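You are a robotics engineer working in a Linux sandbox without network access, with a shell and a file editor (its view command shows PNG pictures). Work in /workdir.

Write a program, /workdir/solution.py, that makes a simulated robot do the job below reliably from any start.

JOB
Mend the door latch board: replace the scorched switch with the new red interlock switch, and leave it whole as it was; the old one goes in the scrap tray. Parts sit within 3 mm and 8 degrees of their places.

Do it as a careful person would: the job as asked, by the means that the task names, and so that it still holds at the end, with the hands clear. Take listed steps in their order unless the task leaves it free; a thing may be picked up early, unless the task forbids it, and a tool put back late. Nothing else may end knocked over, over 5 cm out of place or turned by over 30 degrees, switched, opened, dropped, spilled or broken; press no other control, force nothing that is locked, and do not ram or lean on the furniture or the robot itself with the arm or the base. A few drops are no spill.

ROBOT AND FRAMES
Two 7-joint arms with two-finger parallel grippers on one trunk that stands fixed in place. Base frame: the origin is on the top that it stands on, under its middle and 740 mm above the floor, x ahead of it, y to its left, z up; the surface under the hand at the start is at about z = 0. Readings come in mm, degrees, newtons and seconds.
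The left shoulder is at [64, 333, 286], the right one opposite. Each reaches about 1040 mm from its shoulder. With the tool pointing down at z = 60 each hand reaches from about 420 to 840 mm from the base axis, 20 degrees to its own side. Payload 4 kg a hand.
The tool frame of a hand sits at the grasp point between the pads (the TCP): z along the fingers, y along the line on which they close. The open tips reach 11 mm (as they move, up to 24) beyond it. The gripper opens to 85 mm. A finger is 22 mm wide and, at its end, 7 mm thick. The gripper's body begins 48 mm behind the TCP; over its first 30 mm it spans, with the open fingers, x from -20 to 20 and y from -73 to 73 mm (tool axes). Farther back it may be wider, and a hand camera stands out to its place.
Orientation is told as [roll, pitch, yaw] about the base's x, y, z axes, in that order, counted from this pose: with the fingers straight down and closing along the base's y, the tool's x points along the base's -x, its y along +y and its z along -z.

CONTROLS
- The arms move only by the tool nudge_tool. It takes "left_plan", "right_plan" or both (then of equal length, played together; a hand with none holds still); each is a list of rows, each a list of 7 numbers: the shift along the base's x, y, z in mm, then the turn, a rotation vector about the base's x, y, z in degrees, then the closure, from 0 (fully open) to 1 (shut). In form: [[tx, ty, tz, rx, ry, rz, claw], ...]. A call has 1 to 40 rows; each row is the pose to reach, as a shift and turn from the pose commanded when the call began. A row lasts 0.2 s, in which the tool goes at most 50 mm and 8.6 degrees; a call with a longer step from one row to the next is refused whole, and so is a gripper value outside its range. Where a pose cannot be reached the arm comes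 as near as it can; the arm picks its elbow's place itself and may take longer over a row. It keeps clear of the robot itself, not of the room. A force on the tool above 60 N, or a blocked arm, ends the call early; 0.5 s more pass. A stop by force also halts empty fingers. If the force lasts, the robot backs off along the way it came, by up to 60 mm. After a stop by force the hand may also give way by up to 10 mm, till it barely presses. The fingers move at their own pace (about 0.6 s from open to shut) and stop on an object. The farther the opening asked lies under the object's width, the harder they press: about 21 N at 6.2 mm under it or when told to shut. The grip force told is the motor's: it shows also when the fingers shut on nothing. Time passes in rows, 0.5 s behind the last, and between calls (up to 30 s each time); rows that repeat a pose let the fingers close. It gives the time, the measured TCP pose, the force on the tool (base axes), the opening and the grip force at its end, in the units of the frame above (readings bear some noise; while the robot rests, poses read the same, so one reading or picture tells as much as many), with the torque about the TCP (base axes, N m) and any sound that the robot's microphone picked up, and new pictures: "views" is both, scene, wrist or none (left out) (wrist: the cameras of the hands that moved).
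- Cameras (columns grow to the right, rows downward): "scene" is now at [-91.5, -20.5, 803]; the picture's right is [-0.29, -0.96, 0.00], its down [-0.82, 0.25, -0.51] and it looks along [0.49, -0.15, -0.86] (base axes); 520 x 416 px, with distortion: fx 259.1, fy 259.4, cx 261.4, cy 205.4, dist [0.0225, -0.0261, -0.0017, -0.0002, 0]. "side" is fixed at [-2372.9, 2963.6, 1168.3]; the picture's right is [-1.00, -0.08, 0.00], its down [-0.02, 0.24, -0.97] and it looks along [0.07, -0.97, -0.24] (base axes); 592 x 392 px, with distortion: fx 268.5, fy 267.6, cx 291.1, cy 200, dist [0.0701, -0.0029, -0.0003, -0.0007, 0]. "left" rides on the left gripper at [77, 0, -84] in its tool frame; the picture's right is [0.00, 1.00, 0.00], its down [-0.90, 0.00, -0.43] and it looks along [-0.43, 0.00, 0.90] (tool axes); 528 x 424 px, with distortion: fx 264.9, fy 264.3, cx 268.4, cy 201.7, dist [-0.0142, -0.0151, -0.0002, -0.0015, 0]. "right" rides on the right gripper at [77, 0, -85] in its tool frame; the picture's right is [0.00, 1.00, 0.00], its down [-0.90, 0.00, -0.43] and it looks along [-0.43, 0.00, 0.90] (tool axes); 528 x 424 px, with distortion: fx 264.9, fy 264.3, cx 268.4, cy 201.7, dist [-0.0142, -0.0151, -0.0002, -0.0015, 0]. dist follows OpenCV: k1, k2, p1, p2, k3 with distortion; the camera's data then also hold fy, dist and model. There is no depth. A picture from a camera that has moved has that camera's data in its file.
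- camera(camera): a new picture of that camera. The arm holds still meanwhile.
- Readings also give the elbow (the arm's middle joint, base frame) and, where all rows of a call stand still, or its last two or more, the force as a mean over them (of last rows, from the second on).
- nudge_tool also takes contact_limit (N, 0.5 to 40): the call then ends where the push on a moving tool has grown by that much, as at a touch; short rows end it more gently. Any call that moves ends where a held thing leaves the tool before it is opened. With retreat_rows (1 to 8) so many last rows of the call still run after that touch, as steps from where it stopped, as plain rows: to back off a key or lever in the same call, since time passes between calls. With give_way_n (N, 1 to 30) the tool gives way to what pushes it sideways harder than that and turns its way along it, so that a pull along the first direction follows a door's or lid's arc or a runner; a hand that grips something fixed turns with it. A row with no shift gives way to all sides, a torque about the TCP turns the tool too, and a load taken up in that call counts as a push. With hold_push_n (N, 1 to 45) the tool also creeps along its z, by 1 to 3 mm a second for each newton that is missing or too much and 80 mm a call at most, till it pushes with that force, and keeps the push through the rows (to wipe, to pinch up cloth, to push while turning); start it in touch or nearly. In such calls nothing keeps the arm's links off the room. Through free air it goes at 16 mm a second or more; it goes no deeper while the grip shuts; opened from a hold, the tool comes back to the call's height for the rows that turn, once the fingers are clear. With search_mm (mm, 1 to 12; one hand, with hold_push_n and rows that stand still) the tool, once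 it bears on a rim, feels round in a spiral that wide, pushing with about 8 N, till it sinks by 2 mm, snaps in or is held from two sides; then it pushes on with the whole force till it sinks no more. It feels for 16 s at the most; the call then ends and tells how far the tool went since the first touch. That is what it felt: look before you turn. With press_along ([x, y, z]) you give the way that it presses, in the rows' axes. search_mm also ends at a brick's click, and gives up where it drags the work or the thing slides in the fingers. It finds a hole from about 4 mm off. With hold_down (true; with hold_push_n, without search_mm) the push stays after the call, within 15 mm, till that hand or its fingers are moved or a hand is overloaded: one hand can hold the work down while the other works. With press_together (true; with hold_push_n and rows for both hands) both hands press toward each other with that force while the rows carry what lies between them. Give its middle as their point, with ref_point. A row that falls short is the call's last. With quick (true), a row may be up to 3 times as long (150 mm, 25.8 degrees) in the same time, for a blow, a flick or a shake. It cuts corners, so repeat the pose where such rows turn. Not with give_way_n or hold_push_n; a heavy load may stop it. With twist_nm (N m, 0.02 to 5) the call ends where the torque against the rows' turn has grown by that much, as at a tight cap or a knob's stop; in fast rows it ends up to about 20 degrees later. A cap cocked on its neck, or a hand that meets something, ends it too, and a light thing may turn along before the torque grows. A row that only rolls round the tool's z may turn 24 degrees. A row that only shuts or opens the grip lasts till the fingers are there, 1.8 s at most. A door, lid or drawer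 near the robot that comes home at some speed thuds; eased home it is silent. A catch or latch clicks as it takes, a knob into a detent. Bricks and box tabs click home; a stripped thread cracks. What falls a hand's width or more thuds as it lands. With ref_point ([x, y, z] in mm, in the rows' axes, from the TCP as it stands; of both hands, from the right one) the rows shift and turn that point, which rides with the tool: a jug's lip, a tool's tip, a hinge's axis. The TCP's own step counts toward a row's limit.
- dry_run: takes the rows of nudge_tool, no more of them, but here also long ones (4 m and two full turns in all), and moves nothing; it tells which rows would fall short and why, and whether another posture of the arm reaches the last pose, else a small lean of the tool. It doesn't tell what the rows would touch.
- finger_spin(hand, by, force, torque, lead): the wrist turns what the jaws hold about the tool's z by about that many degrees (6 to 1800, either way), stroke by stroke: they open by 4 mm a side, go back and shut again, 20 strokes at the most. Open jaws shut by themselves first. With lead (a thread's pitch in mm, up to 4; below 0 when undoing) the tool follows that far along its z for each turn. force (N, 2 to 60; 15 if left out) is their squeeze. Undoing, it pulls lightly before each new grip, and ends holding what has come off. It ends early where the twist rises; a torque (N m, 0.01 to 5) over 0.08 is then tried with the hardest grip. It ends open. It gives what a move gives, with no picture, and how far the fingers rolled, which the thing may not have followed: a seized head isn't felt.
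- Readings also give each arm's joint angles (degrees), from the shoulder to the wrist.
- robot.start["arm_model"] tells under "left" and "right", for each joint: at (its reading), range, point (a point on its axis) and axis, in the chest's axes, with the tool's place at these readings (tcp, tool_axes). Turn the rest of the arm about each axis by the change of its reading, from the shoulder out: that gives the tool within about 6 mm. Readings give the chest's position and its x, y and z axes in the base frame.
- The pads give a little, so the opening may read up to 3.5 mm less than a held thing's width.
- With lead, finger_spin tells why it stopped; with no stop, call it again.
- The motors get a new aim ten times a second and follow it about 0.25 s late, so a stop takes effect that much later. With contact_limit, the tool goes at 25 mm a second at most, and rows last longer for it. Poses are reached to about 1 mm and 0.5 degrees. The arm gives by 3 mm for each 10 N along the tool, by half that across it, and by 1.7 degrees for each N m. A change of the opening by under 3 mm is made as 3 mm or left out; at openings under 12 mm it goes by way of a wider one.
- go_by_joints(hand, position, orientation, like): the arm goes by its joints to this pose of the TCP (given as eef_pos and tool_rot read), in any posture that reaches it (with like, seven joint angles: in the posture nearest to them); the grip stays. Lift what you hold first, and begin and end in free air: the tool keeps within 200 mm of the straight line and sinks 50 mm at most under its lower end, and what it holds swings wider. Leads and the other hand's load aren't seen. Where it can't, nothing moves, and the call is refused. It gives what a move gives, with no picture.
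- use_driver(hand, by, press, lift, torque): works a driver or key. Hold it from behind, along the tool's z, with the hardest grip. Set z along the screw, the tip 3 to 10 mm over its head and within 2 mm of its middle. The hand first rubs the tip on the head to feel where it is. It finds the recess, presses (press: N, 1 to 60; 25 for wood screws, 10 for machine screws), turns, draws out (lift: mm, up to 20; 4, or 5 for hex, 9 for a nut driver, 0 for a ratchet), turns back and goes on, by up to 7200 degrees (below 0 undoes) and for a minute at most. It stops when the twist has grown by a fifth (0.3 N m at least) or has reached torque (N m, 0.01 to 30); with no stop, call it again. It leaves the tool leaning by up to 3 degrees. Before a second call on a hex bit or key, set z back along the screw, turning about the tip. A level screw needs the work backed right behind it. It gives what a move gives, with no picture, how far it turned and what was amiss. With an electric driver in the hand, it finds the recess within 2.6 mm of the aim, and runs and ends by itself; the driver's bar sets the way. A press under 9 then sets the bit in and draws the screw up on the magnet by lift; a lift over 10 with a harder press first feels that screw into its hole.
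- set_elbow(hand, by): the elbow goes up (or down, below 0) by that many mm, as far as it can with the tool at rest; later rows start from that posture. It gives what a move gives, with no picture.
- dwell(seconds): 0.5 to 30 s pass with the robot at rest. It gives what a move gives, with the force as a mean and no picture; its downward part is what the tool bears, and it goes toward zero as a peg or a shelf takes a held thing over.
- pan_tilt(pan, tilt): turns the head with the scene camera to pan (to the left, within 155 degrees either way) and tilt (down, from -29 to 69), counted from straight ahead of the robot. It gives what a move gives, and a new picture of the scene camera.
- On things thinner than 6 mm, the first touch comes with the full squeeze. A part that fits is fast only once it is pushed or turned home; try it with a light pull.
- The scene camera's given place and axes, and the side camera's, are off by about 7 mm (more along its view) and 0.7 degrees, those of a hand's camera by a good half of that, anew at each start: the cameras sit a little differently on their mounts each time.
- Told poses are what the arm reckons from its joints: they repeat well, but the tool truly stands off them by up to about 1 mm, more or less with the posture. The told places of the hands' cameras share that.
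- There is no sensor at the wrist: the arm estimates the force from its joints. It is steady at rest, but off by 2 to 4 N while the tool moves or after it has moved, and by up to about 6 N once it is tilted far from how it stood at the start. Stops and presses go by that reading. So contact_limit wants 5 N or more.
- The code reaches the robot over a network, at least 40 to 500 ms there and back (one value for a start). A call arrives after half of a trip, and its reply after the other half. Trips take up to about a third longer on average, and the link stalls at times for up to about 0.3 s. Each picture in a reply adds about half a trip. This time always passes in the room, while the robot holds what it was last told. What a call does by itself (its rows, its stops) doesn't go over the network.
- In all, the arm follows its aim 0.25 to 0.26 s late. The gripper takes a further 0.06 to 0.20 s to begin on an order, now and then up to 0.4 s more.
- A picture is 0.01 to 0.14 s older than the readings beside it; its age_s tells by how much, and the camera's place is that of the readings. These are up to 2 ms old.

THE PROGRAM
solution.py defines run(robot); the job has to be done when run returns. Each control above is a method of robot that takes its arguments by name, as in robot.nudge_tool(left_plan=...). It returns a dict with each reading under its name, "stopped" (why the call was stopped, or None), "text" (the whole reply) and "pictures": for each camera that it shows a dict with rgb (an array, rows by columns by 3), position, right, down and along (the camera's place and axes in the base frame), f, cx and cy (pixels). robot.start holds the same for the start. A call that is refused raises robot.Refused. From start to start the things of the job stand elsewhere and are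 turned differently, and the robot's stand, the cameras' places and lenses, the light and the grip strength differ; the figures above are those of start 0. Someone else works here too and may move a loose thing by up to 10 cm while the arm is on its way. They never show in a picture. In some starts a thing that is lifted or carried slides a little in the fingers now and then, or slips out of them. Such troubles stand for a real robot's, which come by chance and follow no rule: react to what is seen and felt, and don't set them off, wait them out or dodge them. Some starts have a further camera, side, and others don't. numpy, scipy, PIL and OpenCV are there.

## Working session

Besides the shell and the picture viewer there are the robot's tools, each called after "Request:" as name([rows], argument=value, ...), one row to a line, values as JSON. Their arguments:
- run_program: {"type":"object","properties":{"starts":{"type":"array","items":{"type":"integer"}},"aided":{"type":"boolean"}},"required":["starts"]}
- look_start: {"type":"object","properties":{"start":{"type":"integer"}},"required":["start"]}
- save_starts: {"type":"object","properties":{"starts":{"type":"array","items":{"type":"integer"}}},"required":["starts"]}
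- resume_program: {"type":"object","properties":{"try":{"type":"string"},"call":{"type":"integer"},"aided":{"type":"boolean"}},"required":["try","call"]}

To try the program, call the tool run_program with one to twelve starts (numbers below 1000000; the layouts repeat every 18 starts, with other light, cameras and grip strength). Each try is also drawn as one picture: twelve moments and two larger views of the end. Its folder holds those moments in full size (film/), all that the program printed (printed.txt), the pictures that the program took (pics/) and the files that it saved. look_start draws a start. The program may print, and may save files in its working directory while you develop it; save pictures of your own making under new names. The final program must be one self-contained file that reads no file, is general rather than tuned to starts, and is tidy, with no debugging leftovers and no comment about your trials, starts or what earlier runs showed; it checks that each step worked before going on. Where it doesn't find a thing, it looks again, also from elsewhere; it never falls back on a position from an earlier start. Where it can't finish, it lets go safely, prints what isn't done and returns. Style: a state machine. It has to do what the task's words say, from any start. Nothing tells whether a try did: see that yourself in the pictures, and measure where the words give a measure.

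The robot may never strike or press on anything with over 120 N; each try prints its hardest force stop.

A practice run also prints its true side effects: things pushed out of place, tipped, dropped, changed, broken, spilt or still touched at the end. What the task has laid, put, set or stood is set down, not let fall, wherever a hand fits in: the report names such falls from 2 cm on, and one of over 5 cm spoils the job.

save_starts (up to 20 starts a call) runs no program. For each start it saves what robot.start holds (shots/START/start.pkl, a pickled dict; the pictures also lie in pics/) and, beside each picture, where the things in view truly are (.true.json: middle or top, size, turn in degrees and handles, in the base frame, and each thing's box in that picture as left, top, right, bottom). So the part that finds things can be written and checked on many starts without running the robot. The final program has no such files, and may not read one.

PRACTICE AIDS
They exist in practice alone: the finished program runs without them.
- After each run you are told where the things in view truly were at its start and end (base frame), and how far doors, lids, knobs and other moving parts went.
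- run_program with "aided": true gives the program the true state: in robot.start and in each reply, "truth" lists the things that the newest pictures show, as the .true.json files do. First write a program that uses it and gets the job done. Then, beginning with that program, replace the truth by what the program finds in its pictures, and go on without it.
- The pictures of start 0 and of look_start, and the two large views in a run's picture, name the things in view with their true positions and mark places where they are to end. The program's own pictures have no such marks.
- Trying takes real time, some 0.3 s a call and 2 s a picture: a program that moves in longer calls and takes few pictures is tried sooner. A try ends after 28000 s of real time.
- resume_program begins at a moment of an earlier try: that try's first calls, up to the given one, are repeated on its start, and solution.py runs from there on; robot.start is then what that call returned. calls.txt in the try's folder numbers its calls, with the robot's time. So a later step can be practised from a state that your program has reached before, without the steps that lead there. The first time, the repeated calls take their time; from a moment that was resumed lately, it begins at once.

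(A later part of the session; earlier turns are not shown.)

```bash
cd /workdir && cat src/c_things.py src/e_room.py
```

```text
# ----------------------------------------------------------------------------- things

def block(length, width, bottom, top, radius=0.0):
    """The corners of an upright block with rounded upright edges."""
    angles = np.arange(7.5, 360.0, 15.0) if radius else np.arange(45.0, 360.0, 90.0)
    ring = np.array([np.sign(heading(angle)) * [length / 2 - radius, width / 2 - radius, 0]
                     + radius * heading(angle) for angle in angles])
    return np.vstack([ring + z * UP for z in {bottom, top}])


def lightness(view):
    return (view.rgb.mean(axis=2) / 2.0) ** 2


def redness(view):
    red, green = view.rgb[..., 0], view.rgb[..., 1]
    return 2.0 * (red - green) / (red + green + 0.2)


def yellowness(view):
    red, blue = view.rgb[..., 0], view.rgb[..., 2]
    return 2.0 * (red - blue) / (red + blue + 0.2)


def drabness(view):
    return redness(view) - 0.6 * view.tones[..., 2]


@dataclass(frozen=True, eq=False)
class Shape:
    """What a kind of thing looks like. Its frame lies in the middle of its underside."""
    corners: np.ndarray         # of the solid whose silhouette is fitted
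    contrast: Callable          # a picture in which the thing is lighter than what is round it
    least_edge: float
    patches: tuple              # its colour pattern from above
    pattern_height: float
    grain: float                # the step in which the pattern is sought
    search_yaws: range
    end_marks: list = ()        # colours and points that tell one end from the other
    least_score: float = 0.45   # of its colour pattern
    ends_from: float = None     # a slender thing matches only if its ends, beyond this x, do


PLATE_TOP, TRAY_FLOOR = 19.0, 4.0
BOARD = Shape(
    block(163.0, 76.2, PLATE_TOP, PLATE_TOP), lightness, 0.025,
    (Patch("white", 0.45, (-79, 79, -36, 36), (-79, 79, -18, 18)),
     Patch("dark", 0.25, (-90, 90, -48, 48), (-83, 83, -40, 40)),
     Patch("green", 0.3, (-122, 122, -82, 82), (-106, 106, -68, 68))),
    PLATE_TOP, 3.0, range(0, 180, 5),
    [("blue", flat_grid(range(34, 47, 2), range(-8, 19, 2), 29.0))])
TRAY = Shape(
    block(120.0, 90.0, 24.0, 24.0, 12.0), yellowness, 0.08,
    (Patch("yellow", 0.6, (-55, 55, -40, 40)),
     Patch("yellow", -0.4, (-80, 80, -65, 65), (-66, 66, -51, 51))),
    14.0, 3.0, range(0, 180, 5))
LEAFLET = Shape(
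    np.array([(x, y, z) for x in (-210, 210) for y, z in ((0, 0), (134, 265), (200, 0))], float),
    lightness, 0.05,
    (Patch("white", 0.25, (-205, 205, 4, 24)),
     Patch("green", -0.25, (-205, 205, 4, 24)),
     Patch("green", 0.3, (-210, 210, -20, -4)),
     Patch("green", 0.2, (-245, 245, -4, 20), (-218, 218, -4, 20))),
    0.0, 5.0, range(0, 360, 3))
SWITCH = Shape(
    block(16.0, 28.0, 0.0, 10.3, 1.5), redness, 0.08,
    (Patch("red", 0.6, (-7, 7, -13, 13)),
     Patch("red", -0.4, (-17, 17, -23, 23), (-11, 11, -17, 17))),
    7.0, 1.5, range(0, 180, 10),
    [("gold", flat_grid(np.arange(-5, 5.1, 0.5), range(17, 22), 5.0))])
SCORCHED = replace(
    SWITCH, contrast=drabness, end_marks=(), least_score=0.55,
    patches=(Patch("sooty", 0.38, (-7, 7, -13, 13)), Patch("red", 0.22, (-7, 7, -13, 13)),
             Patch("sooty", -0.4, (-17, 17, -23, 23), (-11, 11, -17, 17))))
BAR = Shape(
    block(158.0, 16.0, 0.0, 10.0, 4.0), drabness, 0.06,
    (Patch("dark", 0.5, (-76, 76, -6, 6)),
     Patch("dark", -0.3, (-76, 76, -22, 22), (-76, 76, -13, 13)),
     Patch("dark", -0.2, (-96, 96, -8, 8), (-84, 84, -8, 8))),
    7.0, 2.0, range(0, 180, 3), ends_from=77.0)
CAP = Shape(
    block(18.0, 18.0, 0.0, 15.0, 9.0), redness, 0.08,
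    (Patch("orange", 0.6, (-7, 7, -7, 7)),
     Patch("orange", -0.4, (-21, 21, -21, 21), (-15, 15, -15, 15))),
    8.0, 1.5, range(1))

SEAT_LINE = 4.5     # posts and switches stand this far off the white plate's middle
BOARD_BOXES = [     # x, y, length, width, top: base, plate, ribs; switch, ramp, collar, post
    (0, SEAT_LINE, 180, 100, 16), (0, 0, 163, 76, PLATE_TOP), (0, -13, 96, 3, 24),
    *[(side * x, *rest) for side in (-1, 1) for x, *rest in (
        (39, 8.5, 20, 36, 29.3), (44, -27, 32, 9, 29), (68, SEAT_LINE, 16, 16, 29.3),
        (68, SEAT_LINE, 6, 6, 48))]]
BOARD_RIMS = [      # the base's dark edges, which look like the bar
    block(180.0, width, 0.0, 16.0) + [0, y, 0] for y, width in ((47.0, 15.0), (-42.5, 6.0))]
TRAY_BOXES = [(0, 0, 120, 90, TRAY_FLOOR), (-58, 0, 4, 90, 24), (58, 0, 4, 90, 24),
              (0, -43, 120, 4, 24), (0, 43, 120, 4, 24)]


class Place(Enum):
    BOARD = auto()      # on its pins or posts
    HAND = auto()
    LOOSE = auto()
    TRAY = auto()


class Thing:
    """Something on the table, and where it was last seen."""

    def __init__(self, name, shape, boxes):
        self.name, self.shape = name, shape
        boxes = np.array(boxes, float)      # the room it takes up; the first spans the others
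        self.middles = boxes[:, [0, 1, 4]] * [1.0, 1.0, 0.5]
        self.halves = boxes[:, 2:] / 2.0
        self.pose = None
        self.lost = True

    def lose(self):
        self.lost = True

    def gap(self, points):
        outside = np.abs(self.pose.local(points)[..., None, :] - self.middles) - self.halves
        return np.linalg.norm(np.maximum(outside, 0.0), axis=-1).min(axis=-1)

    def is_under(self, point):
        return self.gap(point * [1.0, 1.0, 0.0]) < 0.01

    def solid(self, top=None):
        length, width, height = 2.0 * self.halves[0]
        return self.pose.apply(block(length, width, 0.0, top or height) + self.middles[0] * [1, 1, 0])


@dataclass(frozen=True, eq=False)
class Hold:
    """A way to take a part and put it down again."""
    taking: Pose        # the tool's pose in the part's frame
    putting: Pose       # the tool's pose in the level frame on which the part is put
    width: float

    def moved(self, change):
        return Hold(self.taking @ change, self.putting @ change, self.width)


FINGER_PLAY = 10.0          # the fingers come down this much wider than a part
TILTS = (0, 12, -12, 24, -24)
TURNING_TILT = 56.0         # a part that is let go at this tilt settles on its next side
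QUARTER_TURNS = (np.eye(3), turn([90, 0, 0]), turn([0, 90, 0]))


def finger_sweep(width):
    """Points in the room that the fingers need to come down and close, in the tool frame."""
    return np.array([(x, side * y, TIP_REACH - back)
                     for back in (0, 12, 25, 40) for side in (-1, 1) for x in np.linspace(-11, 11, 5)
                     for y in width / 2 + np.linspace(1.0, FINGER_PLAY / 2 + 7 + 0.35 * back, 4)])


class Part(Thing):
    """Something that is taken from the board or put on it."""
    pin_length = None       # how far its pins or posts rise over the seat
    grips = ()              # cost, point, closing axis and width, in its own frame
    tip_gap = 1.8           # between the fingertips and what it rests on
    turns = (0,)            # the turns that leave it the same
    rests = QUARTER_TURNS[:2]       # the sides on which it can lie
    turning_tilts = (-24,)          # at which it is taken to be turned over, the best first
    holes = ()              # the faces round them, and their radius: they tell which side is up

    def __init__(self, name, shape, box, place, seat):
        super().__init__(name, shape, [box])
        self.place = place
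        self.lost = place is not Place.BOARD
        self.doubtful = False       # it may lie any way up
        self.seat = Pose(seat)      # in the board's frame
        self.middle = shape.corners.mean(axis=0)

    def lose(self):
        self.place, self.lost, self.doubtful = Place.LOOSE, True, True

    @property
    def centre(self):
        return self.pose.apply(self.middle)

    @property
    def corners(self):
        return self.pose.apply(self.shape.corners)

    @property
    def upright(self):
        return self.pose.R[2, 2] > 0.9999

    def posed(self, centre, axes):
        return Pose(centre - axes @ self.middle, axes)

    def distance_from(self, pose):
        """How far the part's outside is from where it would be in that pose."""
        others = pose.apply(self.shape.corners)
        return np.linalg.norm(self.corners[:, None] - others, axis=2).min(axis=1).max()

    def turns_to_upright(self, axes):
        """The quarter turns that a hand needs to bring the part upright from these axes."""
        if axes[2, 2] > 0.7:
            return 0
        return 1 if max(axes[2] @ heading(90 + yaw) for yaw in self.turns) > 0.7 else 2

    def upmost_axis(self):
        axis = self.pose.R[:, np.abs(self.pose.R[2]).argmax()]
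        return axis * np.sign(axis[2])

    def footing(self, yaw, lean):
        """The frame under the side that faces down once a hand at `yaw` has leaned on by `lean`."""
        if self.upright and not lean:
            return self.pose
        pitch = np.degrees(np.arctan2(self.upmost_axis() @ heading(yaw), self.upmost_axis()[2]))
        frame = Pose.of_thing(self.centre, yaw, pitch - lean)
        return frame @ Pose(frame.local(self.corners)[:, 2].min() * UP)

    def holds(self, gap, turn_over):
        """The holds for which `gap` shows room, each with a cost."""
        holds = []
        tilts = self.turning_tilts if turn_over else TILTS
        for (cost, point, axis, width), sign, tilt in itertools.product(self.grips, (1, -1), tilts):
            closing = sign * self.pose.R @ axis
            if abs(closing[2]) > 0.72:
                continue
            yaw, point = bearing(closing) - 90.0, self.pose.apply(self.middle + point)
            footing = self.footing(yaw, (TURNING_TILT - tilt) * turn_over)
            turns_left = self.turns_to_upright(footing.R.T @ self.pose.R)
            if turn_over and turns_left >= self.turns_to_upright(self.pose.R):
                continue
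            half = self.footing(yaw, 0.0).local(self.centre)[2]
            droop = PAD_HALF_WIDTH * abs(np.sin(np.radians(tilt)))
            deepest = max((self.tip_gap if self.upright else Part.tip_gap) + droop - half, half - 14.0)
            for z in np.arange(deepest, droop + 1.5, 1.0):
                tool = Pose.of_tool(point + z * UP, yaw, tilt) @ Pose([0, 0, -TIP_REACH])
                if gap(tool.apply(finger_sweep(width))).min() > 1.2:
                    cost += 1.5 * ((tilt - tilts[0]) / 12.0) ** 2 + 6.0 * abs(closing[2]) + (z - deepest)
                    holds.append((cost, Hold(self.pose.inverse() @ tool,
                                             footing.inverse() @ tool, width)))
                    break
        return holds


class Switch(Part):
    pin_length = 7.0
    grips = ((0, (0, 5, 0), (1, 0, 0), 16.0),       # clear of the plunger
             (0, (0, 0, 0), (0, 0, 1), 10.3))
    rests = QUARTER_TURNS
    holes = [(Pose.of_thing((5.1 * end, 11.1 * end, z), tilt=tilt), 2.4)
             for end in (-1, 1) for z, tilt in ((0.0, 180.0), (10.3, 0.0))]

    def __init__(self, name, shape, place):
        super().__init__(name, shape, (0, 4, 20, 36, 10.3), place, (0, SEAT_LINE, PLATE_TOP))


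class Bar(Part):
    pin_length = 18.7
    grips = [(abs(x) / 3.0, (x, 0, 0), axis, width) for x in (0, 25, -25, 50, -50)
             for axis, width in (((0, 1, 0), 16.0), ((0, 0, 1), 10.0))]
    turns = (0, 180)

    def __init__(self):
        super().__init__("keeper bar", BAR, (0, 0, 158, 16, 10), Place.BOARD, (0, SEAT_LINE, 29.3))


class Cap(Part):
    pin_length = 8.0
    grips = [(0, (0, 0, 0), heading(angle), 18.0) for angle in range(0, 180, 30)] + [
        (3, (0, 0, 0), (0, 0, 1), 15.0)]
    tip_gap = 3.0
    turns = range(0, 360, 30)
    turning_tilts = (-18, -24, -10, 0)
    holes = [(Pose.of_thing((0, 0, 0), tilt=180.0), 5.5)]

    def __init__(self, x):
        super().__init__("retainer cap", CAP, (0, 0, 18, 18, 15), Place.BOARD, (x, SEAT_LINE, 40.0))
        self.fast = True        # pushed home on its post


# ------------------------------------------------------------------------------- room

MATCHED = 0.5           # the least support of an outline
STILL_THERE = 0.38      # the same, for an outline that lies just where it was expected
SEARCH_RADIUS = 140.0   # how far from its last place a thing is sought at first
MAT_STEP, MAT_RADIUS = 5.0, 800.0
FINGER_ROOM = 38.0      # free mat kept round a part that is laid down


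class Room:
    """What is known of the table and the things on it."""

    def __init__(self):
        self.leaflet = Thing("leaflet", LEAFLET, [(0, 100, 420, 200, 265)])
        self.board = Thing("latch board", BOARD, BOARD_BOXES)
        self.tray = Thing("scrap tray", TRAY, TRAY_BOXES)
        self.caps = [Cap(-68.0), Cap(68.0)]
        self.bar = Bar()
        self.old = Switch("scorched switch", SCORCHED, Place.BOARD)
        self.new = Switch("red interlock switch", SWITCH, Place.LOOSE)
        self.kept = [*self.caps, self.bar, self.new]
        self.parts = [*self.kept, self.old]
        self.mat_points = grid_points((0.0, 0.0), MAT_RADIUS, MAT_STEP, 0.0)
        self.mat = np.zeros(self.mat_points.shape[:2], bool)        # where bare mat was seen

    def lost(self):
        return [thing for thing in (self.leaflet, self.board, self.tray, *self.parts) if thing.lost]

    def doubtful(self):
        return [part for part in self.parts if part.doubtful]

    def astray(self):
        """The loose parts that cannot be fitted from the way they lie."""
        return [part for part in self.kept if part.place is Place.LOOSE
                and not (part.upright and part.pose.p[2] <= TRAY_FLOOR)]

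    def low_things(self, but=None):
        parts = [part for part in self.parts if part.place is not Place.HAND and part is not but]
        return [thing for thing in (self.board, self.tray, *parts) if thing.pose is not None]

    def gap(self, points, but=None):
        """How far each point is from the table and the low things on it."""
        return np.min([points[..., 2]] + [thing.gap(points) for thing in self.low_things(but)], axis=0)

    def leaflet_gap(self, balls):
        """How far these balls keep from the leaflet, the one tall thing on the table."""
        if self.leaflet.pose is None:
            return np.inf
        x, y, z = self.leaflet.pose.local(balls[:, :3]).T
        foot, ridge, back = LEAFLET.corners[:3, 1:]
        front_gap = (z * ridge[0] - y * ridge[1]) / np.linalg.norm(ridge - foot)
        back_gap = (z * (back - ridge)[0] + (y - back[0]) * ridge[1]) / np.linalg.norm(ridge - back)
        across = np.maximum.reduce([front_gap, back_gap, z - ridge[1], np.zeros_like(z)])
        along = np.maximum(np.abs(x) - self.leaflet.halves[0, 0], 0.0)
        return (np.hypot(across, along) - balls[:, 3]).min() - 6.0

    # the mat

    def map_mat(self, views):
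        for view in views:
            self.mat |= view.votes("green", view.project(self.mat_points)) > 0.9

    def on_map(self, values, points):
        return sample(values.astype(np.float32), (points[..., :2] + MAT_RADIUS) / MAT_STEP)

    def on_table(self, points):
        seen = np.argwhere(self.mat)[:, ::-1].astype(np.int32)
        table = cv2.fillConvexPoly(np.zeros(self.mat.shape, np.uint8), cv2.convexHull(seen), 1)
        return self.on_map(table, points) > 0.5

    def free_room(self, points):
        """How far the bare mat reaches round each point."""
        room = cv2.distanceTransform(self.mat.astype(np.uint8), cv2.DIST_L2, 5) * MAT_STEP
        return np.min([self.on_map(room, points)]
                      + [thing.gap(points) for thing in self.low_things()], axis=0)

    def use_up(self, point):
        """A place for laying a part down is tried only once."""
        self.mat &= flat_distance(self.mat_points, point) > 20.0

    def free_spots(self, part, near):
        """Poses in which a part can be laid on the mat, each with a cost."""
        centres = grid_points(near, 360.0, 20.0, 0.0).reshape(-1, 3)
        radius = min(part.halves.max(), 20.0)
        spots = []
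        for yaw in range(0, 360, 30):
            axis = np.linspace(-1, 1, 5)[:, None] * heading(yaw) * (part.halves.max() - radius)
            room = self.free_room(centres[:, None] + axis).min(axis=1) - radius
            axes = turn(yaw * UP)
            spots += [(flat_distance(centre, near) / 150.0, Pose(centre, axes))
                      for centre in centres[room > FINGER_ROOM]]
        return spots

    # finding things

    def apart_from_others(self, view, thing):
        """The view without the leaflet's drawings and whatever looks like this thing."""
        solids = [self.leaflet.pose.apply(LEAFLET.corners)]
        solids += [other.solid() for other in self.low_things(thing)
                   if type(other) is type(thing) and other is not thing and not other.lost]
        if thing.pose is None and not self.board.lost:
            solids.append(self.board.solid(40.0))
        if thing is self.bar:
            solids += [self.board.pose.apply(rim) for rim in BOARD_RIMS]
        return view.without(solids)

    def search(self, thing, views, centre, radius, floor=0.0):
        """Looks for a thing's colour pattern, and notes its rough pose if it is there."""
        if thing is self.leaflet:
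            matches = [spot(views, LEAFLET, centre, radius)]
        elif self.leaflet.lost:
            return
        else:
            matches = [spot([self.apart_from_others(view, thing)], thing.shape, centre, radius,
                            floor, self.on_table) for view in views]
        score, pose = max(matches, key=first)
        if score > thing.shape.least_score:
            self.note(thing, pose, views)

    def note(self, thing, pose, views):
        """Takes an upright pose over, the right way round as far as the views tell."""
        if thing.pose and thing is not self.leaflet and abs(wrap(pose.yaw - thing.pose.yaw)) > 90:
            pose = pose.turned(180.0)
        for colour, points in thing.shape.end_marks:
            this, other = (max(view.share(colour, way.apply(points)) for view in views)
                           for way in (pose, pose.turned(180.0)))
            if other > this + 0.08:
                pose = pose.turned(180.0)
        thing.pose, thing.lost = pose, False
        for part in self.parts:
            if thing is self.board and part.place is Place.BOARD:
                part.pose = pose @ part.seat

    def measure(self, thing, view):
        """Measures a thing that ought to be in view; it may have been moved a little way."""
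        upright = thing not in self.parts or thing.upright
        spread = (5, 5, 0, 0, 0, 0 if thing.shape is CAP and upright else 4)
        fit = fit_outline([view], thing.shape, thing.pose, spread)
        found = fit.support > (STILL_THERE if fit.pose.is_near(thing.pose, 1.5, 1.5) else MATCHED)
        if not found and upright:
            self.search(thing, [view], thing.pose.p, SEARCH_RADIUS, thing.pose.p[2])
            fit = fit_outline([view], thing.shape, thing.pose, spread)
            found = fit.support > MATCHED
        if not found:
            thing.lose()
            raise Trouble(f"the {thing.name} is not where it was")
        if upright:
            self.note(thing, fit.pose, [view])
        else:
            thing.pose = fit.pose

    def examine(self, part, views):
        """Finds from several close views how a part lies, any way up and at any height."""
        apart = [self.apart_from_others(view, part) for view in views]
        rough = max((spot(apart, part.shape, part.centre, 60.0, floor) for floor in (0, 12, 24, 36)),
                    key=first)[1]
        centre = rough.p + part.shape.pattern_height * UP
        yaws = rough.yaw + np.array((0,) if part is self.bar else (0, 45, 90, 135))
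        starts = [part.posed(centre, turn(yaw * UP) @ rest) for rest in part.rests for yaw in yaws]
        fit = max((fit_outline(views, part.shape, start, (6, 6, 8, 8, 8, 20), reaches=(12, 7, 4, 2, 2))
                   for start in starts), key=lambda fit: fit.support)
        if fit.support < 0.4:
            part.lose()
            raise Trouble(f"the {part.name} cannot be made out")
        part.pose, part.doubtful = self.right_side_up(part, fit.pose, views), False
        self.settle(part)

    def right_side_up(self, part, pose, views):
        """Of the four poses with this silhouette, the one whose marks are seen."""
        def likelihood(way):
            seen = [view.shows_hole(way @ face, radius) for view in views for face, radius in part.holes]
            seen += [view.share(colour, way.apply(points)) for view in views
                     for colour, points in part.shape.end_marks]
            return sum(seen) + 0.05 * way.R[2, 2] + 0.01 * np.trace(way.R.T @ part.pose.R)

        half_turns = [np.eye(3), *turn(180.0 * np.eye(3))]
        return max((part.posed(pose.apply(part.middle), pose.R @ half) for half in half_turns),
                   key=likelihood)

    def settle(self, part):
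        """Tells from a part's pose whether it is on its seat, in the tray or flat on a floor."""
        seat = self.board.pose @ part.seat
        if part.distance_from(seat) < 3.0 and part.turns_to_upright(part.pose.R) == 0:
            part.pose, part.place = seat, Place.BOARD
            return
        in_tray = self.tray.is_under(part.centre) and part.centre[2] < 20.0
        part.place = Place.TRAY if in_tray and part is self.old else Place.LOOSE
        levelling = Rotation.align_vectors([UP], [part.upmost_axis()])[0].as_matrix()
        level = part.posed(part.centre, levelling @ part.pose.R)
        level = level.shifted((TRAY_FLOOR * in_tray - level.apply(part.shape.corners)[:, 2].min()) * UP)
        if part.distance_from(level) < 3.5:
            part.pose = level
```

```bash
cd /workdir && cat src/d_arm.py; cat dev/debug.py dev/scn_drop.py
```

```text
# ------------------------------------------------------------------------------- arms

UPPER_ARM, FOREARM, HAND = 420.8, 314.3, 309.5
HAND_BALLS = np.array([     # the hand's envelope in its tool frame: x, y, z, radius
    [0, 0, -310, 50], [0, 0, -260, 50], [0, 0, -210, 50], [0, 0, -165, 50], [0, 0, -120, 48],
    [0, 0, -75, 42], [0, 35, -45, 27], [0, -35, -45, 27], [67, 0, -90, 30]], float)
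FINGER_BALLS = np.array([[0, 15, 3, 20], [0, -15, 3, 20]], float)
MAST_BALLS = np.array([[0, 0, 25, 52], [0, 0, 75, 40], [5, 0, 120, 42], [-55, 0, 125, 45],
                       [-91, -10, 800, 75]]
                      + [[-10 - 0.1 * z, 0, z, 28] for z in range(160, 760, 40)], float)
HIGH = 400.0                # a TCP height that clears everything on the table
TOUCH, FIRM = 7.0, 24.0     # N
STEEP = 30.0                # beyond this tilt the arm, left to itself, swings its elbow wide
LEAN_HEIGHT = 150.0         # where the hand leans into and out of a steep tilt
INWARD = 35.0               # an arm folds and unfolds turned this far toward the middle
FOLDED = (-25.0, 40.0, 20.0)        # shoulder, elbow and wrist angles
HALF_FOLDED = (-12.0, 62.0, 58.0)
UNFOLDED = (0.0, 85.0, 95.0)


def gap_between(balls, others):
    distance = np.linalg.norm(balls[:, None, :3] - others[None, :, :3], axis=2)
    return (distance - balls[:, None, 3] - others[None, :, 3]).min()


def is_steep(tool):
    return abs(tool.tilt) > STEEP


def levelled(tool):
    return Pose.of_tool(tool.p, tool.yaw) if is_steep(tool) else tool


def balls_along(start, end, radius, count):
    return np.c_[np.linspace(start, end, count), np.full(count, float(radius))]


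class Linkage:
    """The kinematics of one arm."""

    def __init__(self, start, side):
        model = start["arm_model"][side]
        chest = Pose(start["chest position"], np.array(start["chest axes"]).T)
        self.at = np.array(model["at"])
        self.limits = np.array(model["range"])
        self.points = chest.apply(model["point"])
        self.axes = np.array(model["axis"]) @ chest.R.T
        self.axes /= np.linalg.norm(self.axes, axis=1, keepdims=True)
        tool_axes = Rotation.from_matrix(np.array(model["tool_axes"]).T).as_matrix()
        self.tool = chest @ Pose(model["tcp"], tool_axes)
        self.shoulder = np.r_[self.points[0, :2], self.points[1, 2]]
        self.sense = np.sign(self.axes[0, 2])       # the two arms count their turns mirrored

    def forward(self, joints):
        """The tool's pose, and each joint's point and axis."""
        turns = turn(self.axes * (np.asarray(joints) - self.at)[:, None])
        link, points, axes = Pose(), [], []
        for point, axis, rotation in zip(self.points, self.axes, turns):
            points.append(link.apply(point))
            axes.append(link.R @ axis)
            link = link @ Pose(point - rotation @ point, rotation)
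        return link @ self.tool, np.array(points), np.array(axes)

    def upright(self, azimuth, bends, roll=0.0):
        """The posture that lies in the vertical plane at this azimuth."""
        shoulder, elbow, wrist = bends
        return np.array([azimuth * self.sense, shoulder, 0, elbow, 0, wrist, roll * self.sense])

    def inverse(self, pose, swing):
        """Joint angles for a tool pose, elbow up and swung aside by `swing`; or None."""
        span = pose.apply([0, 0, -HAND]) - self.shoulder
        length = np.linalg.norm(span)
        cosine = (length ** 2 - UPPER_ARM ** 2 - FOREARM ** 2) / (2 * UPPER_ARM * FOREARM)
        if not -0.85 < cosine < 1.0:
            return None
        elbow = np.arccos(cosine)
        shoulder = (np.arccos(span[2] / length)
                    - np.arctan2(FOREARM * np.sin(elbow), UPPER_ARM + FOREARM * cosine))
        joints = self.upright(bearing(span), np.degrees([shoulder, elbow, np.pi - shoulder - elbow]),
                              wrap(pose.yaw - bearing(span) - 180.0))
        for _ in range(20):
            joints[2] += np.clip(swing - joints[2], -12.5, 12.5)
            tool, points, axes = self.forward(joints)
            error = np.r_[pose.p - tool.p, 300 * np.radians(turn_vector(pose.R @ tool.R.T))]
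            if np.abs(error).max() < 1.0 and joints[2] == swing:
                return wrap(joints)
            jacobian = np.vstack([np.cross(axes, tool.p - points).T, 300 * axes.T])
            jacobian[:, 2] = 0.0
            step = np.degrees(np.linalg.solve(jacobian.T @ jacobian + 30 * np.eye(7),
                                              jacobian.T @ error))
            joints += step / max(1.0, np.abs(step).max() / 25.0)
        return None

    def column_balls(self):
        return balls_along(self.shoulder * [1, 1, 0], self.shoulder, 58, 7)

    def link_balls(self, joints):
        points = self.forward(joints)[1]
        return np.vstack([balls_along(self.shoulder, points[3], 55, 9),
                          balls_along(points[3], points[5], 48, 7)])


class Arm:
    """One arm: finds postures and ways that keep clear, and moves along them."""

    def __init__(self, robot, side, room):
        self.robot, self.side, self.room = robot, side, room
        self.reading = dict(robot.start)
        self.linkage = Linkage(robot.start, side)
        self.inward = -INWARD * np.sign(self.linkage.shoulder[1])
        other = Linkage(robot.start, "right" if side == "left" else "left")
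        self.fixed_balls = np.vstack([MAST_BALLS, other.column_balls(),
                                      other.link_balls(other.upright(-self.inward, FOLDED))])
        self.aim = self.pose            # the commanded pose, as far as it is known
        self.claw = 0.0
        self.load = None                # the part in the fingers
        self.hold = None
        self.heard_snap = False
        self.folded = False
        self.mount = Pose()             # how the camera sits off its told place
        self.calibrated = False

    # readings

    def read(self, name):
        return self.reading[f"{self.side}_{name}"]

    @property
    def pose(self):
        rotation = Rotation.from_euler("xyz", self.read("tool_rot"), degrees=True)
        return Pose(self.read("eef_pos"), rotation.as_matrix() @ FINGERS_DOWN)

    @property
    def joints(self):
        return np.array(self.read("joint angles"))

    @property
    def roll(self):
        return self.joints[6] * self.linkage.sense

    @property
    def opening(self):
        return self.read("opening")

    def load_pose(self, tool):
        return tool @ self.hold.taking.inverse()

    def look(self):
        picture = self.robot.camera(camera=self.side)["pictures"][self.side]
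        return View(picture, self.pose, self.opening, self.mount)

    # planning

    def hand_clearance(self, pose):
        balls = np.vstack([HAND_BALLS, FINGER_BALLS])
        if self.load:
            ends = self.load.shape.corners[self.load.shape.corners[:, 0].argsort()[[0, -1]]]
            balls = np.vstack([balls, balls_along(*self.hold.taking.local(ends), 10, 5)])
        balls = np.c_[pose.apply(balls[:, :3]), balls[:, 3]]
        return min(gap_between(balls, self.fixed_balls),
                   gap_between(balls, self.linkage.column_balls()),
                   self.room.leaflet_gap(balls))

    def posture(self, pose):
        """The strain of the easiest posture for a pose, and its joints; (inf, None) if none."""
        best = (np.inf, None)
        hand_gap = self.hand_clearance(pose)
        if hand_gap < 3:
            return best
        for swing in (0.0,) if is_steep(pose) else (0.0, 25.0, -25.0, 50.0, -50.0):
            if best[0] < abs(swing) / 50.0 + 0.3:
                break
            joints = self.linkage.inverse(pose, swing)
            if joints is None:
                continue
            slack = np.minimum(joints - self.linkage.limits[:, 0], self.linkage.limits[:, 1] - joints)
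            gap = min(hand_gap, gap_between(self.linkage.link_balls(joints), self.fixed_balls))
            if gap < 3 or np.any(slack < [10, 10, 10, 2, 10, 5, 15]) or joints[3] < 14:
                continue
            strain = (abs(swing) / 50.0 + max(0, 35 - gap) / 10.0 + max(0, 55 - slack[6]) / 20.0
                      + max(0, joints[3] - 136) / 3.0 + max(0, 35 - joints[3]) / 10.0
                      + max(0, 18 - abs(joints[5])) / 9.0)
            if strain < best[0]:
                best = (strain, joints)
        return best

    def polar(self, pose, roll_near):
        """A pose as azimuth and radius from the shoulder, height, wrist roll and tilt."""
        offset = pose.p - self.linkage.shoulder
        roll = roll_near + wrap(pose.yaw - bearing(offset) - 180.0 - roll_near)
        return np.array([bearing(offset), np.hypot(*offset[:2]), pose.p[2], roll, pose.tilt])

    def from_polar(self, polar):
        azimuth, radius, z, roll, tilt = polar
        p = self.linkage.shoulder * [1, 1, 0] + radius * heading(azimuth) + z * UP
        return Pose.of_tool(p, roll + azimuth + 180.0, tilt)

    def sweep(self, start, end):
        """The poses of a move that is straight in polar terms, one to a row."""
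        change = np.abs(end - start)
        length = np.linalg.norm([np.radians(change[0]) * max(start[1], end[1]), *change[1:3]])
        angle = np.hypot(end[0] + end[3] - start[0] - start[3], change[4])
        rows = int(max(length / 40.0, angle / 7.5)) + 1
        return [self.from_polar(polar) for polar in np.linspace(start, end, rows + 1)[1:]]

    def route(self, start, end):
        """The poses of a way that keeps the hand clear, going round by one point if it must."""
        ends = min(self.hand_clearance(self.from_polar(polar)) for polar in (start, end))
        wanted = min(15.0, ends - 3.0)
        azimuths = np.add.outer(np.linspace(start[0], end[0], 3), [-12, 0, 12]).ravel()
        heights = max(start[2], end[2]) + np.array([0, 120, 240])
        detours = [np.array(via) for via in itertools.product(
            azimuths, (270, 350, 430, 510, 590), heights, np.linspace(start[3], end[3], 3), end[4:])]
        weights = np.array([7.0, 1.0, 1.0, 1.0, 1.0])
        detours.sort(key=lambda via: np.linalg.norm((via - start) * weights)
                     + np.linalg.norm((via - end) * weights))
        for via in [None] + detours:
            if via is None:
                poses = self.sweep(start, end)
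            elif self.posture(self.from_polar(via))[1] is not None:
                poses = self.sweep(start, via) + self.sweep(via, end)
            else:
                continue
            if all(self.hand_clearance(pose) >= wanted for pose in poses):
                return poses
        raise OutOfReach(f"the {self.side} hand finds no clear way")

    # moving

    def run_rows(self, poses, **options):
        rows = [[*(pose.p - self.aim.p), *turn_vector(pose.R @ self.aim.R.T), self.claw]
                for pose in poses]
        reply = self.robot.nudge_tool(**{f"{self.side}_plan": np.array(rows).tolist()}, **options)
        self.reading.update(reply)
        self.heard_snap |= "snap" in reply["text"]
        self.aim = self.pose if reply["stopped"] else poses[-1]
        if not options and self.is_at(self.aim):
            self.aim = self.aim.toward(self.pose, 0.3)      # evens out the scatter of single moves
        self.check_load()
        if reply["stopped"] and not options:
            raise Trouble(f"the {self.side} arm met something on its way")
        return reply

    def check_load(self):
        if self.load and self.opening < 5.0:
            part, self.load = self.load, None
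            part.pose = self.load_pose(self.pose)
            part.lose()
            raise Trouble(f"the {part.name} slipped out of the fingers")

    def is_at(self, pose):
        return self.pose.is_near(pose, 4.0, 2.0)

    def straight(self, goal, step=35.0, **options):
        """A short straight move in rows of `step` mm."""
        distance, angle = self.aim.apart(goal)
        rows = min(int(max(distance / step, angle / 7.5)) + 1, 40)
        return self.run_rows([self.aim.toward(goal, (row + 1) / rows) for row in range(rows)], **options)

    def feel_in(self):
        """From a touch on the tips of pins, feels round for the holes under a light push."""
        self.run_rows([self.aim] * 2, hold_push_n=9.0, search_mm=4.0, press_along=[0, 0, -1])
        self.aim = self.pose

    def push_down(self, depth):
        """Pushes down by `depth`, or till the push is firm, and eases off; tells if it was firm."""
        start = self.aim
        reply = self.straight(start.shifted(-depth * UP), 0.5, contact_limit=FIRM)
        self.straight(start.at_height(self.pose.p[2]), contact_limit=40.0)
        return bool(reply["stopped"])

    def rise_to(self, z, step=35.0):
        if self.aim.p[2] < z - 1.0:
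            self.straight(self.aim.at_height(z), step)

    def by_joints(self, joints, pose=None):
        pose = pose or self.linkage.forward(joints)[0]
        orientation = Rotation.from_matrix(pose.R @ FINGERS_DOWN).as_euler("xyz", degrees=True)
        try:
            reply = self.robot.go_by_joints(hand=self.side, position=pose.p.tolist(),
                                            orientation=orientation.tolist(), like=joints.tolist())
        except self.robot.Refused as refusal:
            raise OutOfReach(f"the {self.side} arm cannot go to {pose.p.round()}") from refusal
        self.reading.update(reply)
        self.aim = self.pose
        self.check_load()
        if reply["stopped"]:
            raise Trouble(f"the {self.side} arm met something on its way")

    def joints_for(self, pose):
        joints = self.posture(pose)[1]
        if joints is None:
            raise OutOfReach(f"the {self.side} hand cannot reach {pose.p.round()}")
        return joints

    def lean_to(self, pose):
        """Leans the hand over a pose by the joints, so that the elbow stays up."""
        self.rise_to(LEAN_HEIGHT, 10.0)
        pose = pose.at_height(self.aim.p[2])
        self.by_joints(self.joints_for(pose), pose)

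    def travel(self, goal):
        """Goes through free air to a pose, and ends in about the posture planned for it."""
        joints = self.joints_for(goal)
        if is_steep(self.aim):
            self.lean_to(levelled(self.aim))
        start = self.polar(self.aim, self.roll)
        if not self.aim.is_near(self.from_polar(start), 1.0, 1.0):
            self.straight(self.from_polar(start))
        poses = self.route(start, self.polar(goal, joints[6] * self.linkage.sense))
        for begin in range(0, len(poses), 20):
            leg = poses[begin:begin + 20]
            self.run_rows(leg)
            if not self.is_at(leg[-1]):         # the arm's own choice of posture got stuck
                self.by_joints(self.joints_for(leg[-1]), leg[-1])
        elbow = self.linkage.forward(joints)[1][3]
        if (np.linalg.norm(self.read("elbow") - elbow) > 110
                or abs(self.joints[6] - joints[6]) > 40):
            with contextlib.suppress(OutOfReach):
                self.by_joints(joints, goal)

    def look_from(self, poses):
        """Yields a view from each pose, or from as near to it as the hand gets."""
        for pose in poses:
            with contextlib.suppress(OutOfReach):
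                self.travel(pose)
            yield self.look()

    def viewpoints(self, point, z, ahead, count, sway=0.0):
        """Up to `count` poses, turned well apart, from which the camera sees a point."""
        offset = point - self.linkage.shoulder
        azimuth = bearing(offset)
        radius = np.clip(np.hypot(*offset[:2]), 270.0, 700.0 - 0.4 * z)
        centre = self.from_polar([azimuth, radius, z, 0.0, 0.0]).p
        rolls = np.linspace(-135.0, 135.0, 10) * (-1 if self.roll > 0 else 1)
        choices = []
        for roll in rolls:
            turned = Pose.of_thing(centre, azimuth + 180.0 + roll)
            poses = [Pose.of_tool(turned.apply([ahead, side, 0]), turned.yaw) for side in (-sway, sway)]
            poses = [pose for pose in poses if self.posture(pose)[0] < 3.0]
            if poses:
                choices.append(poses)
        picks = np.unique(np.linspace(0, len(choices) - 1, count).round().astype(int)) if choices else []
        return [choices[pick][-(order % 2)] for order, pick in enumerate(picks)]

    def set_opening(self, width):
        claw = float(np.clip(1.0 - width / FULL_OPENING, 0.0, 1.0))
        if claw != self.claw:
            self.claw = claw
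            self.run_rows([self.aim] * 4)

    def fold(self):
        """Lifts the hand clear and folds the arm up over its base."""
        if self.folded:
            return
        azimuth = self.polar(self.pose, 0.0)[0]
        if azimuth / self.inward > 1.0:
            azimuth = self.inward
        self.travel(self.from_polar([azimuth, 310.0, HIGH, np.clip(self.roll, -90, 90), 0.0]))
        self.by_joints(self.linkage.upright(azimuth, HALF_FOLDED, self.roll))
        self.by_joints(self.linkage.upright(self.inward, FOLDED, self.roll))
        self.folded = True

    def unfold(self):
        if self.folded:
            for bends in (HALF_FOLDED, UNFOLDED):
                self.by_joints(self.linkage.upright(self.inward, bends, self.roll))
            self.folded = False


# ======================= development instrumentation (not part of the final file)
import pickle as _pk, time as _tm, re as _re
np.set_printoptions(precision=2, suppress=True, linewidth=220)
_LOG = open("log.txt", "w")
_N = [0]
def _log(*a):
    print(*a, file=_LOG, flush=True)
def _ps(p):
    return None if p is None else f"{p.p.round(2)} y{wrap(p.yaw):.1f} t{p.tilt:.1f}"
def _wrap(cls, name, before=None, after=None):
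    f = getattr(cls, name)
    def g(s, *a, **k):
        if before: before(s, *a, **k)
        r = f(s, *a, **k)
        if after: after(s, r, *a, **k)
        return r
    setattr(cls, name, g)
def _look(self):
    reply = self.robot.camera(camera=self.side); picture = reply["pictures"][self.side]
    _N[0] += 1
    _TRUTH[0] = reply.get("truth")
    J = _JOB[0]
    _pk.dump(dict(pic=picture, tool=(self.pose.p, self.pose.R), opening=self.opening, mount=(self.mount.p, self.mount.R),
                  hold=(self.load.name, self.hold.taking.inverse().p, self.hold.taking.inverse().R) if self.load else None, truth=reply.get("truth"),
                  things={t.name + str(i): (t.pose.p, t.pose.R) for i, t in enumerate([J.room.leaflet, J.room.board, J.room.tray, *J.room.parts]) if t.pose}), open(f"v{_N[0]:03d}.pkl", "wb"))
    _log(f"  look v{_N[0]:03d} {self.side} {_ps(self.pose)}")
    return View(picture, self.pose, self.opening, self.mount)
Arm.look = _look
_JOB = [None]
_wrap(Job, "run", before=lambda s: _JOB.__setitem__(0, s))
for _n in "prepare search examine set_right press_cap remove_cap remove_bar scrap_old fit_switch fit_bar fit_cap inspect recover give_up withdraw".split():
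    _wrap(Job, _n, before=lambda s, _n=_n: _log(f"== {_n} t={s.arm.reading['time']} cpu={_tm.process_time():.0f}"))
_QUIET = [False]; _TRUTH = [None]
def _ex_after(s, r, part, views):
    _QUIET[0] = False
    t = [x for x in _TRUTH[0] or [] if x["name"] == part.name]
    t = min(t, key=lambda x: np.linalg.norm(part.centre - x["centre"])) if t else None
    _log(f"    EXAM v{_N[0]:03d} {part.name} c={part.centre.round(1)} up={part.pose.R[2]} {part.place.name} sup={_BEST[0]:.2f} " + (f"truth c={t['centre']} tilt={t['tilt']} err={np.linalg.norm(part.centre - t['centre']):.1f}" if t else ""))
def _ex_before(s, part, views):
    _QUIET[0] = True; _BEST[0] = 0
    _pk.dump(dict(name=part.name, index=s.parts.index(part), n=_N[0], count=len(views), places=[p.place.name for p in s.parts], truth=_TRUTH[0]), open(f"ex{_N[0]:03d}.pkl", "wb"))
_BEST = [0]
_wrap(Room, "examine", _ex_before, _ex_after)
_fo = fit_outline
def fit_outline(views, shape, pose, spread, *a, **k):
    f = _fo(views, shape, pose, spread, *a, **k)
    _BEST[0] = max(_BEST[0], f.support)
    name = [n for n in "BOARD TRAY SWITCH SCORCHED BAR CAP".split() if globals()[n] is shape]
    if _QUIET[0]: return f
    _log(f"    fit {name[0]} {_ps(f.pose)} d={(f.pose.p - pose.p).round(2)} dy={wrap(f.pose.yaw - pose.yaw):.2f} sup={f.support:.2f}" + (f" mount {f.mount.p} {turn_vector(f.mount.R)}" if len(views) > 1 else ""))
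    return f
_sp = spot
def spot(views, shape, *a, **k):
    r = _sp(views, shape, *a, **k)
    if not _QUIET[0]: _log(f"    spot {[n for n in 'LEAFLET BOARD TRAY SWITCH SCORCHED BAR CAP'.split() if globals()[n] is shape]} {r[0]:.2f} {_ps(r[1])}")
    return r
_ti = Trouble.__init__
Trouble.__init__ = lambda s, m: (_log("!! " + m + (f" (best {_BEST[0]:.2f} v{_N[0]:03d})" if _QUIET[0] else "")), _QUIET.__setitem__(0, False), _ti(s, m))[2]
class _Robot:
    def __init__(s, r): s.r, s.start, s.Refused, s.n = r, r.start, r.Refused, 0
    def __getattr__(s, name):
        def call(**k):
            s.n += 1
            try: r = getattr(s.r, name)(**k)
            except s.Refused as e:
                _log(f"  #{s.n} {name} REFUSED {e}"); raise
            if name != "camera":
                side = k.get("hand") or ("left" if "left_plan" in k else "right")
                o = {a: b for a, b in k.items() if a in ("contact_limit", "search_mm", "hold_push_n")}
                heard = _re.findall(r"heard[^\n]*", r["text"])
                rows = k.get(side + "_plan", [[0] * 7])
                _log(f"  #{s.n} {name[:5]} {side[0]} n={len(rows)} d={np.round(rows[-1][:3], 1)} {o or ''} -> {np.array(r[side + '_eef_pos'])} {np.array(r[side + '_tool_rot'])} F={np.array(r[side + '_contact_force'])} o={r[side + '_opening']} el={r[side + '_elbow'][2]:.0f} {r['stopped'] or ''} {heard or ''}")
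            return r
        return call
_run = run
def run(robot):
    _run(_Robot(robot))



# ---- practice scenario: the load is let fall at random moments of the real job
_rows = Arm.run_rows
_DROPS = [3]; _RNG = [None]
def _dropping(arm, poses, **options):
    if _RNG[0] is None: _RNG[0] = np.random.default_rng(int(abs(arm.pose.p[0]) * 1000 + abs(arm.pose.p[1]) * 77))
    rng = _RNG[0]
    if arm.load and not options and _DROPS[0] and arm.opening < 40 and len(poses) > 1 and poses[0] is not poses[1] and rng.random() < 0.11:
        _DROPS[0] -= 1
        k = rng.integers(len(poses))
        _rows(arm, poses[:k + 1])
        part = arm.load; arm.load = None
        _log("   DROP", part.name, _ps(arm.pose))
        arm.claw = 1 - (arm.opening + 8) / FULL_OPENING
        rest = poses[k + 1:k + 4] if rng.random() < .7 else []
        _rows(arm, [arm.aim] * 2 + rest + [(rest or [arm.aim])[-1]] * 2)
        arm.load = part; arm.claw = 1.0
        return _rows(arm, [arm.aim] * 4)
    return _rows(arm, poses, **options)
Arm.run_rows = _dropping
```

```bash
cd /workdir && grep -n "DROP\|EXAM\|!!\|==" runs/024_start6/log.txt | tail -22; echo; grep -n "DROP\|EXAM\|!!\|==" runs/024_start4/log.txt | head -50
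```

```text
82:== remove_bar t=111.3 cpu=20
102:== scrap_old t=137.4 cpu=20
123:== fit_switch t=166.2 cpu=21
135:   DROP red interlock switch [234.7 180.5  81.1] y173.3 t0.0
138:!! the red interlock switch slipped out of the fingers
139:== recover t=184.7 cpu=21
141:== search t=186.6 cpu=21
146:== examine t=192.1 cpu=21
157:    EXAM v031 red interlock switch c=[230.1 179.7   5.2] up=[0. 0. 1.] LOOSE sup=0.86 truth c=[233.0, 178.0, 5.0] tilt=0 err=3.3
158:== fit_switch t=210.2 cpu=23
185:== fit_bar t=241.4 cpu=24
212:== fit_cap t=272.7 cpu=24
240:== fit_cap t=302.9 cpu=24
253:   DROP retainer cap [159.  -36.4 100. ] y-105.5 t0.1
256:!! the retainer cap slipped out of the fingers
257:== recover t=321.4 cpu=25
259:== search t=323.3 cpu=25
263:== examine t=327.7 cpu=25
274:    EXAM v053 retainer cap c=[159.1 -35.4  47.5] up=[0. 0. 1.] BOARD sup=0.77 truth c=[159.0, -36.0, 49.0] tilt=0 err=1.6
275:== press_cap t=347.1 cpu=26
289:== inspect t=366.7 cpu=26
306:== withdraw t=388.8 cpu=26

1:== prepare t=0.0 cpu=0
28:== remove_cap t=22.9 cpu=10
62:== remove_cap t=75.5 cpu=13
82:== remove_bar t=100.2 cpu=13
94:   DROP keeper bar [ 304.8 -336.9  100.4] y-173.6 t0.1
97:!! the keeper bar slipped out of the fingers
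98:== recover t=117.5 cpu=14
100:== search t=119.1 cpu=14
104:== examine t=121.3 cpu=14
114:    EXAM v023 keeper bar c=[ 304.7 -336.9   34.3] up=[0. 0. 1.] BOARD sup=0.64 truth c=[305.0, -337.0, 34.0] tilt=0 err=0.4
115:== remove_bar t=135.1 cpu=16
136:== scrap_old t=165.1 cpu=16
166:   DROP scorched switch [ 304.1 -331.7  100.1] y-83.2 t-0.0
169:!! the scorched switch slipped out of the fingers
170:== recover t=208.9 cpu=18
172:== search t=210.5 cpu=18
176:== examine t=212.1 cpu=18
187:    EXAM v038 scorched switch c=[ 304.4 -336.9   24.2] up=[0. 0. 1.] BOARD sup=0.86 truth c=[306.0, -333.0, 24.0] tilt=0 err=4.2
188:== scrap_old t=229.2 cpu=20
201:   DROP scorched switch [ 339.  -343.1   99.4] y97.8 t-12.1
204:!! the scorched switch slipped out of the fingers
205:== recover t=248.7 cpu=20
207:== search t=250.7 cpu=20
211:== examine t=253.1 cpu=21
222:    EXAM v045 scorched switch c=[ 320.3 -346.7   27. ] up=[ 0.36 -0.   -0.93] LOOSE sup=0.84 truth c=[319.0, -343.0, 27.0] tilt=159 err=4.0
223:== scrap_old t=272.0 cpu=23
224:!! no hand can reach the scorched switch
225:== recover t=272.0 cpu=23
227:== scrap_old t=275.4 cpu=23
228:!! no hand can reach the scorched switch
229:== recover t=275.4 cpu=23
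230:== scrap_old t=275.4 cpu=23
231:!! no hand can reach the scorched switch
232:== recover t=275.4 cpu=23
233:== scrap_old t=275.4 cpu=23
234:!! no hand can reach the scorched switch
235:== recover t=275.4 cpu=24
236:== scrap_old t=275.4 cpu=24
237:!! no hand can reach the scorched switch
238:== recover t=275.4 cpu=24
239:== scrap_old t=275.4 cpu=24
240:!! no hand can reach the scorched switch
241:== recover t=275.4 cpu=24
242:== scrap_old t=275.4 cpu=24
243:!! no hand can reach the scorched switch
244:== recover t=275.4 cpu=24
245:== scrap_old t=275.4 cpu=24
246:!! no hand can reach the scorched switch
247:== give_up t=275.4 cpu=24
248:== withdraw t=275.4 cpu=24
```

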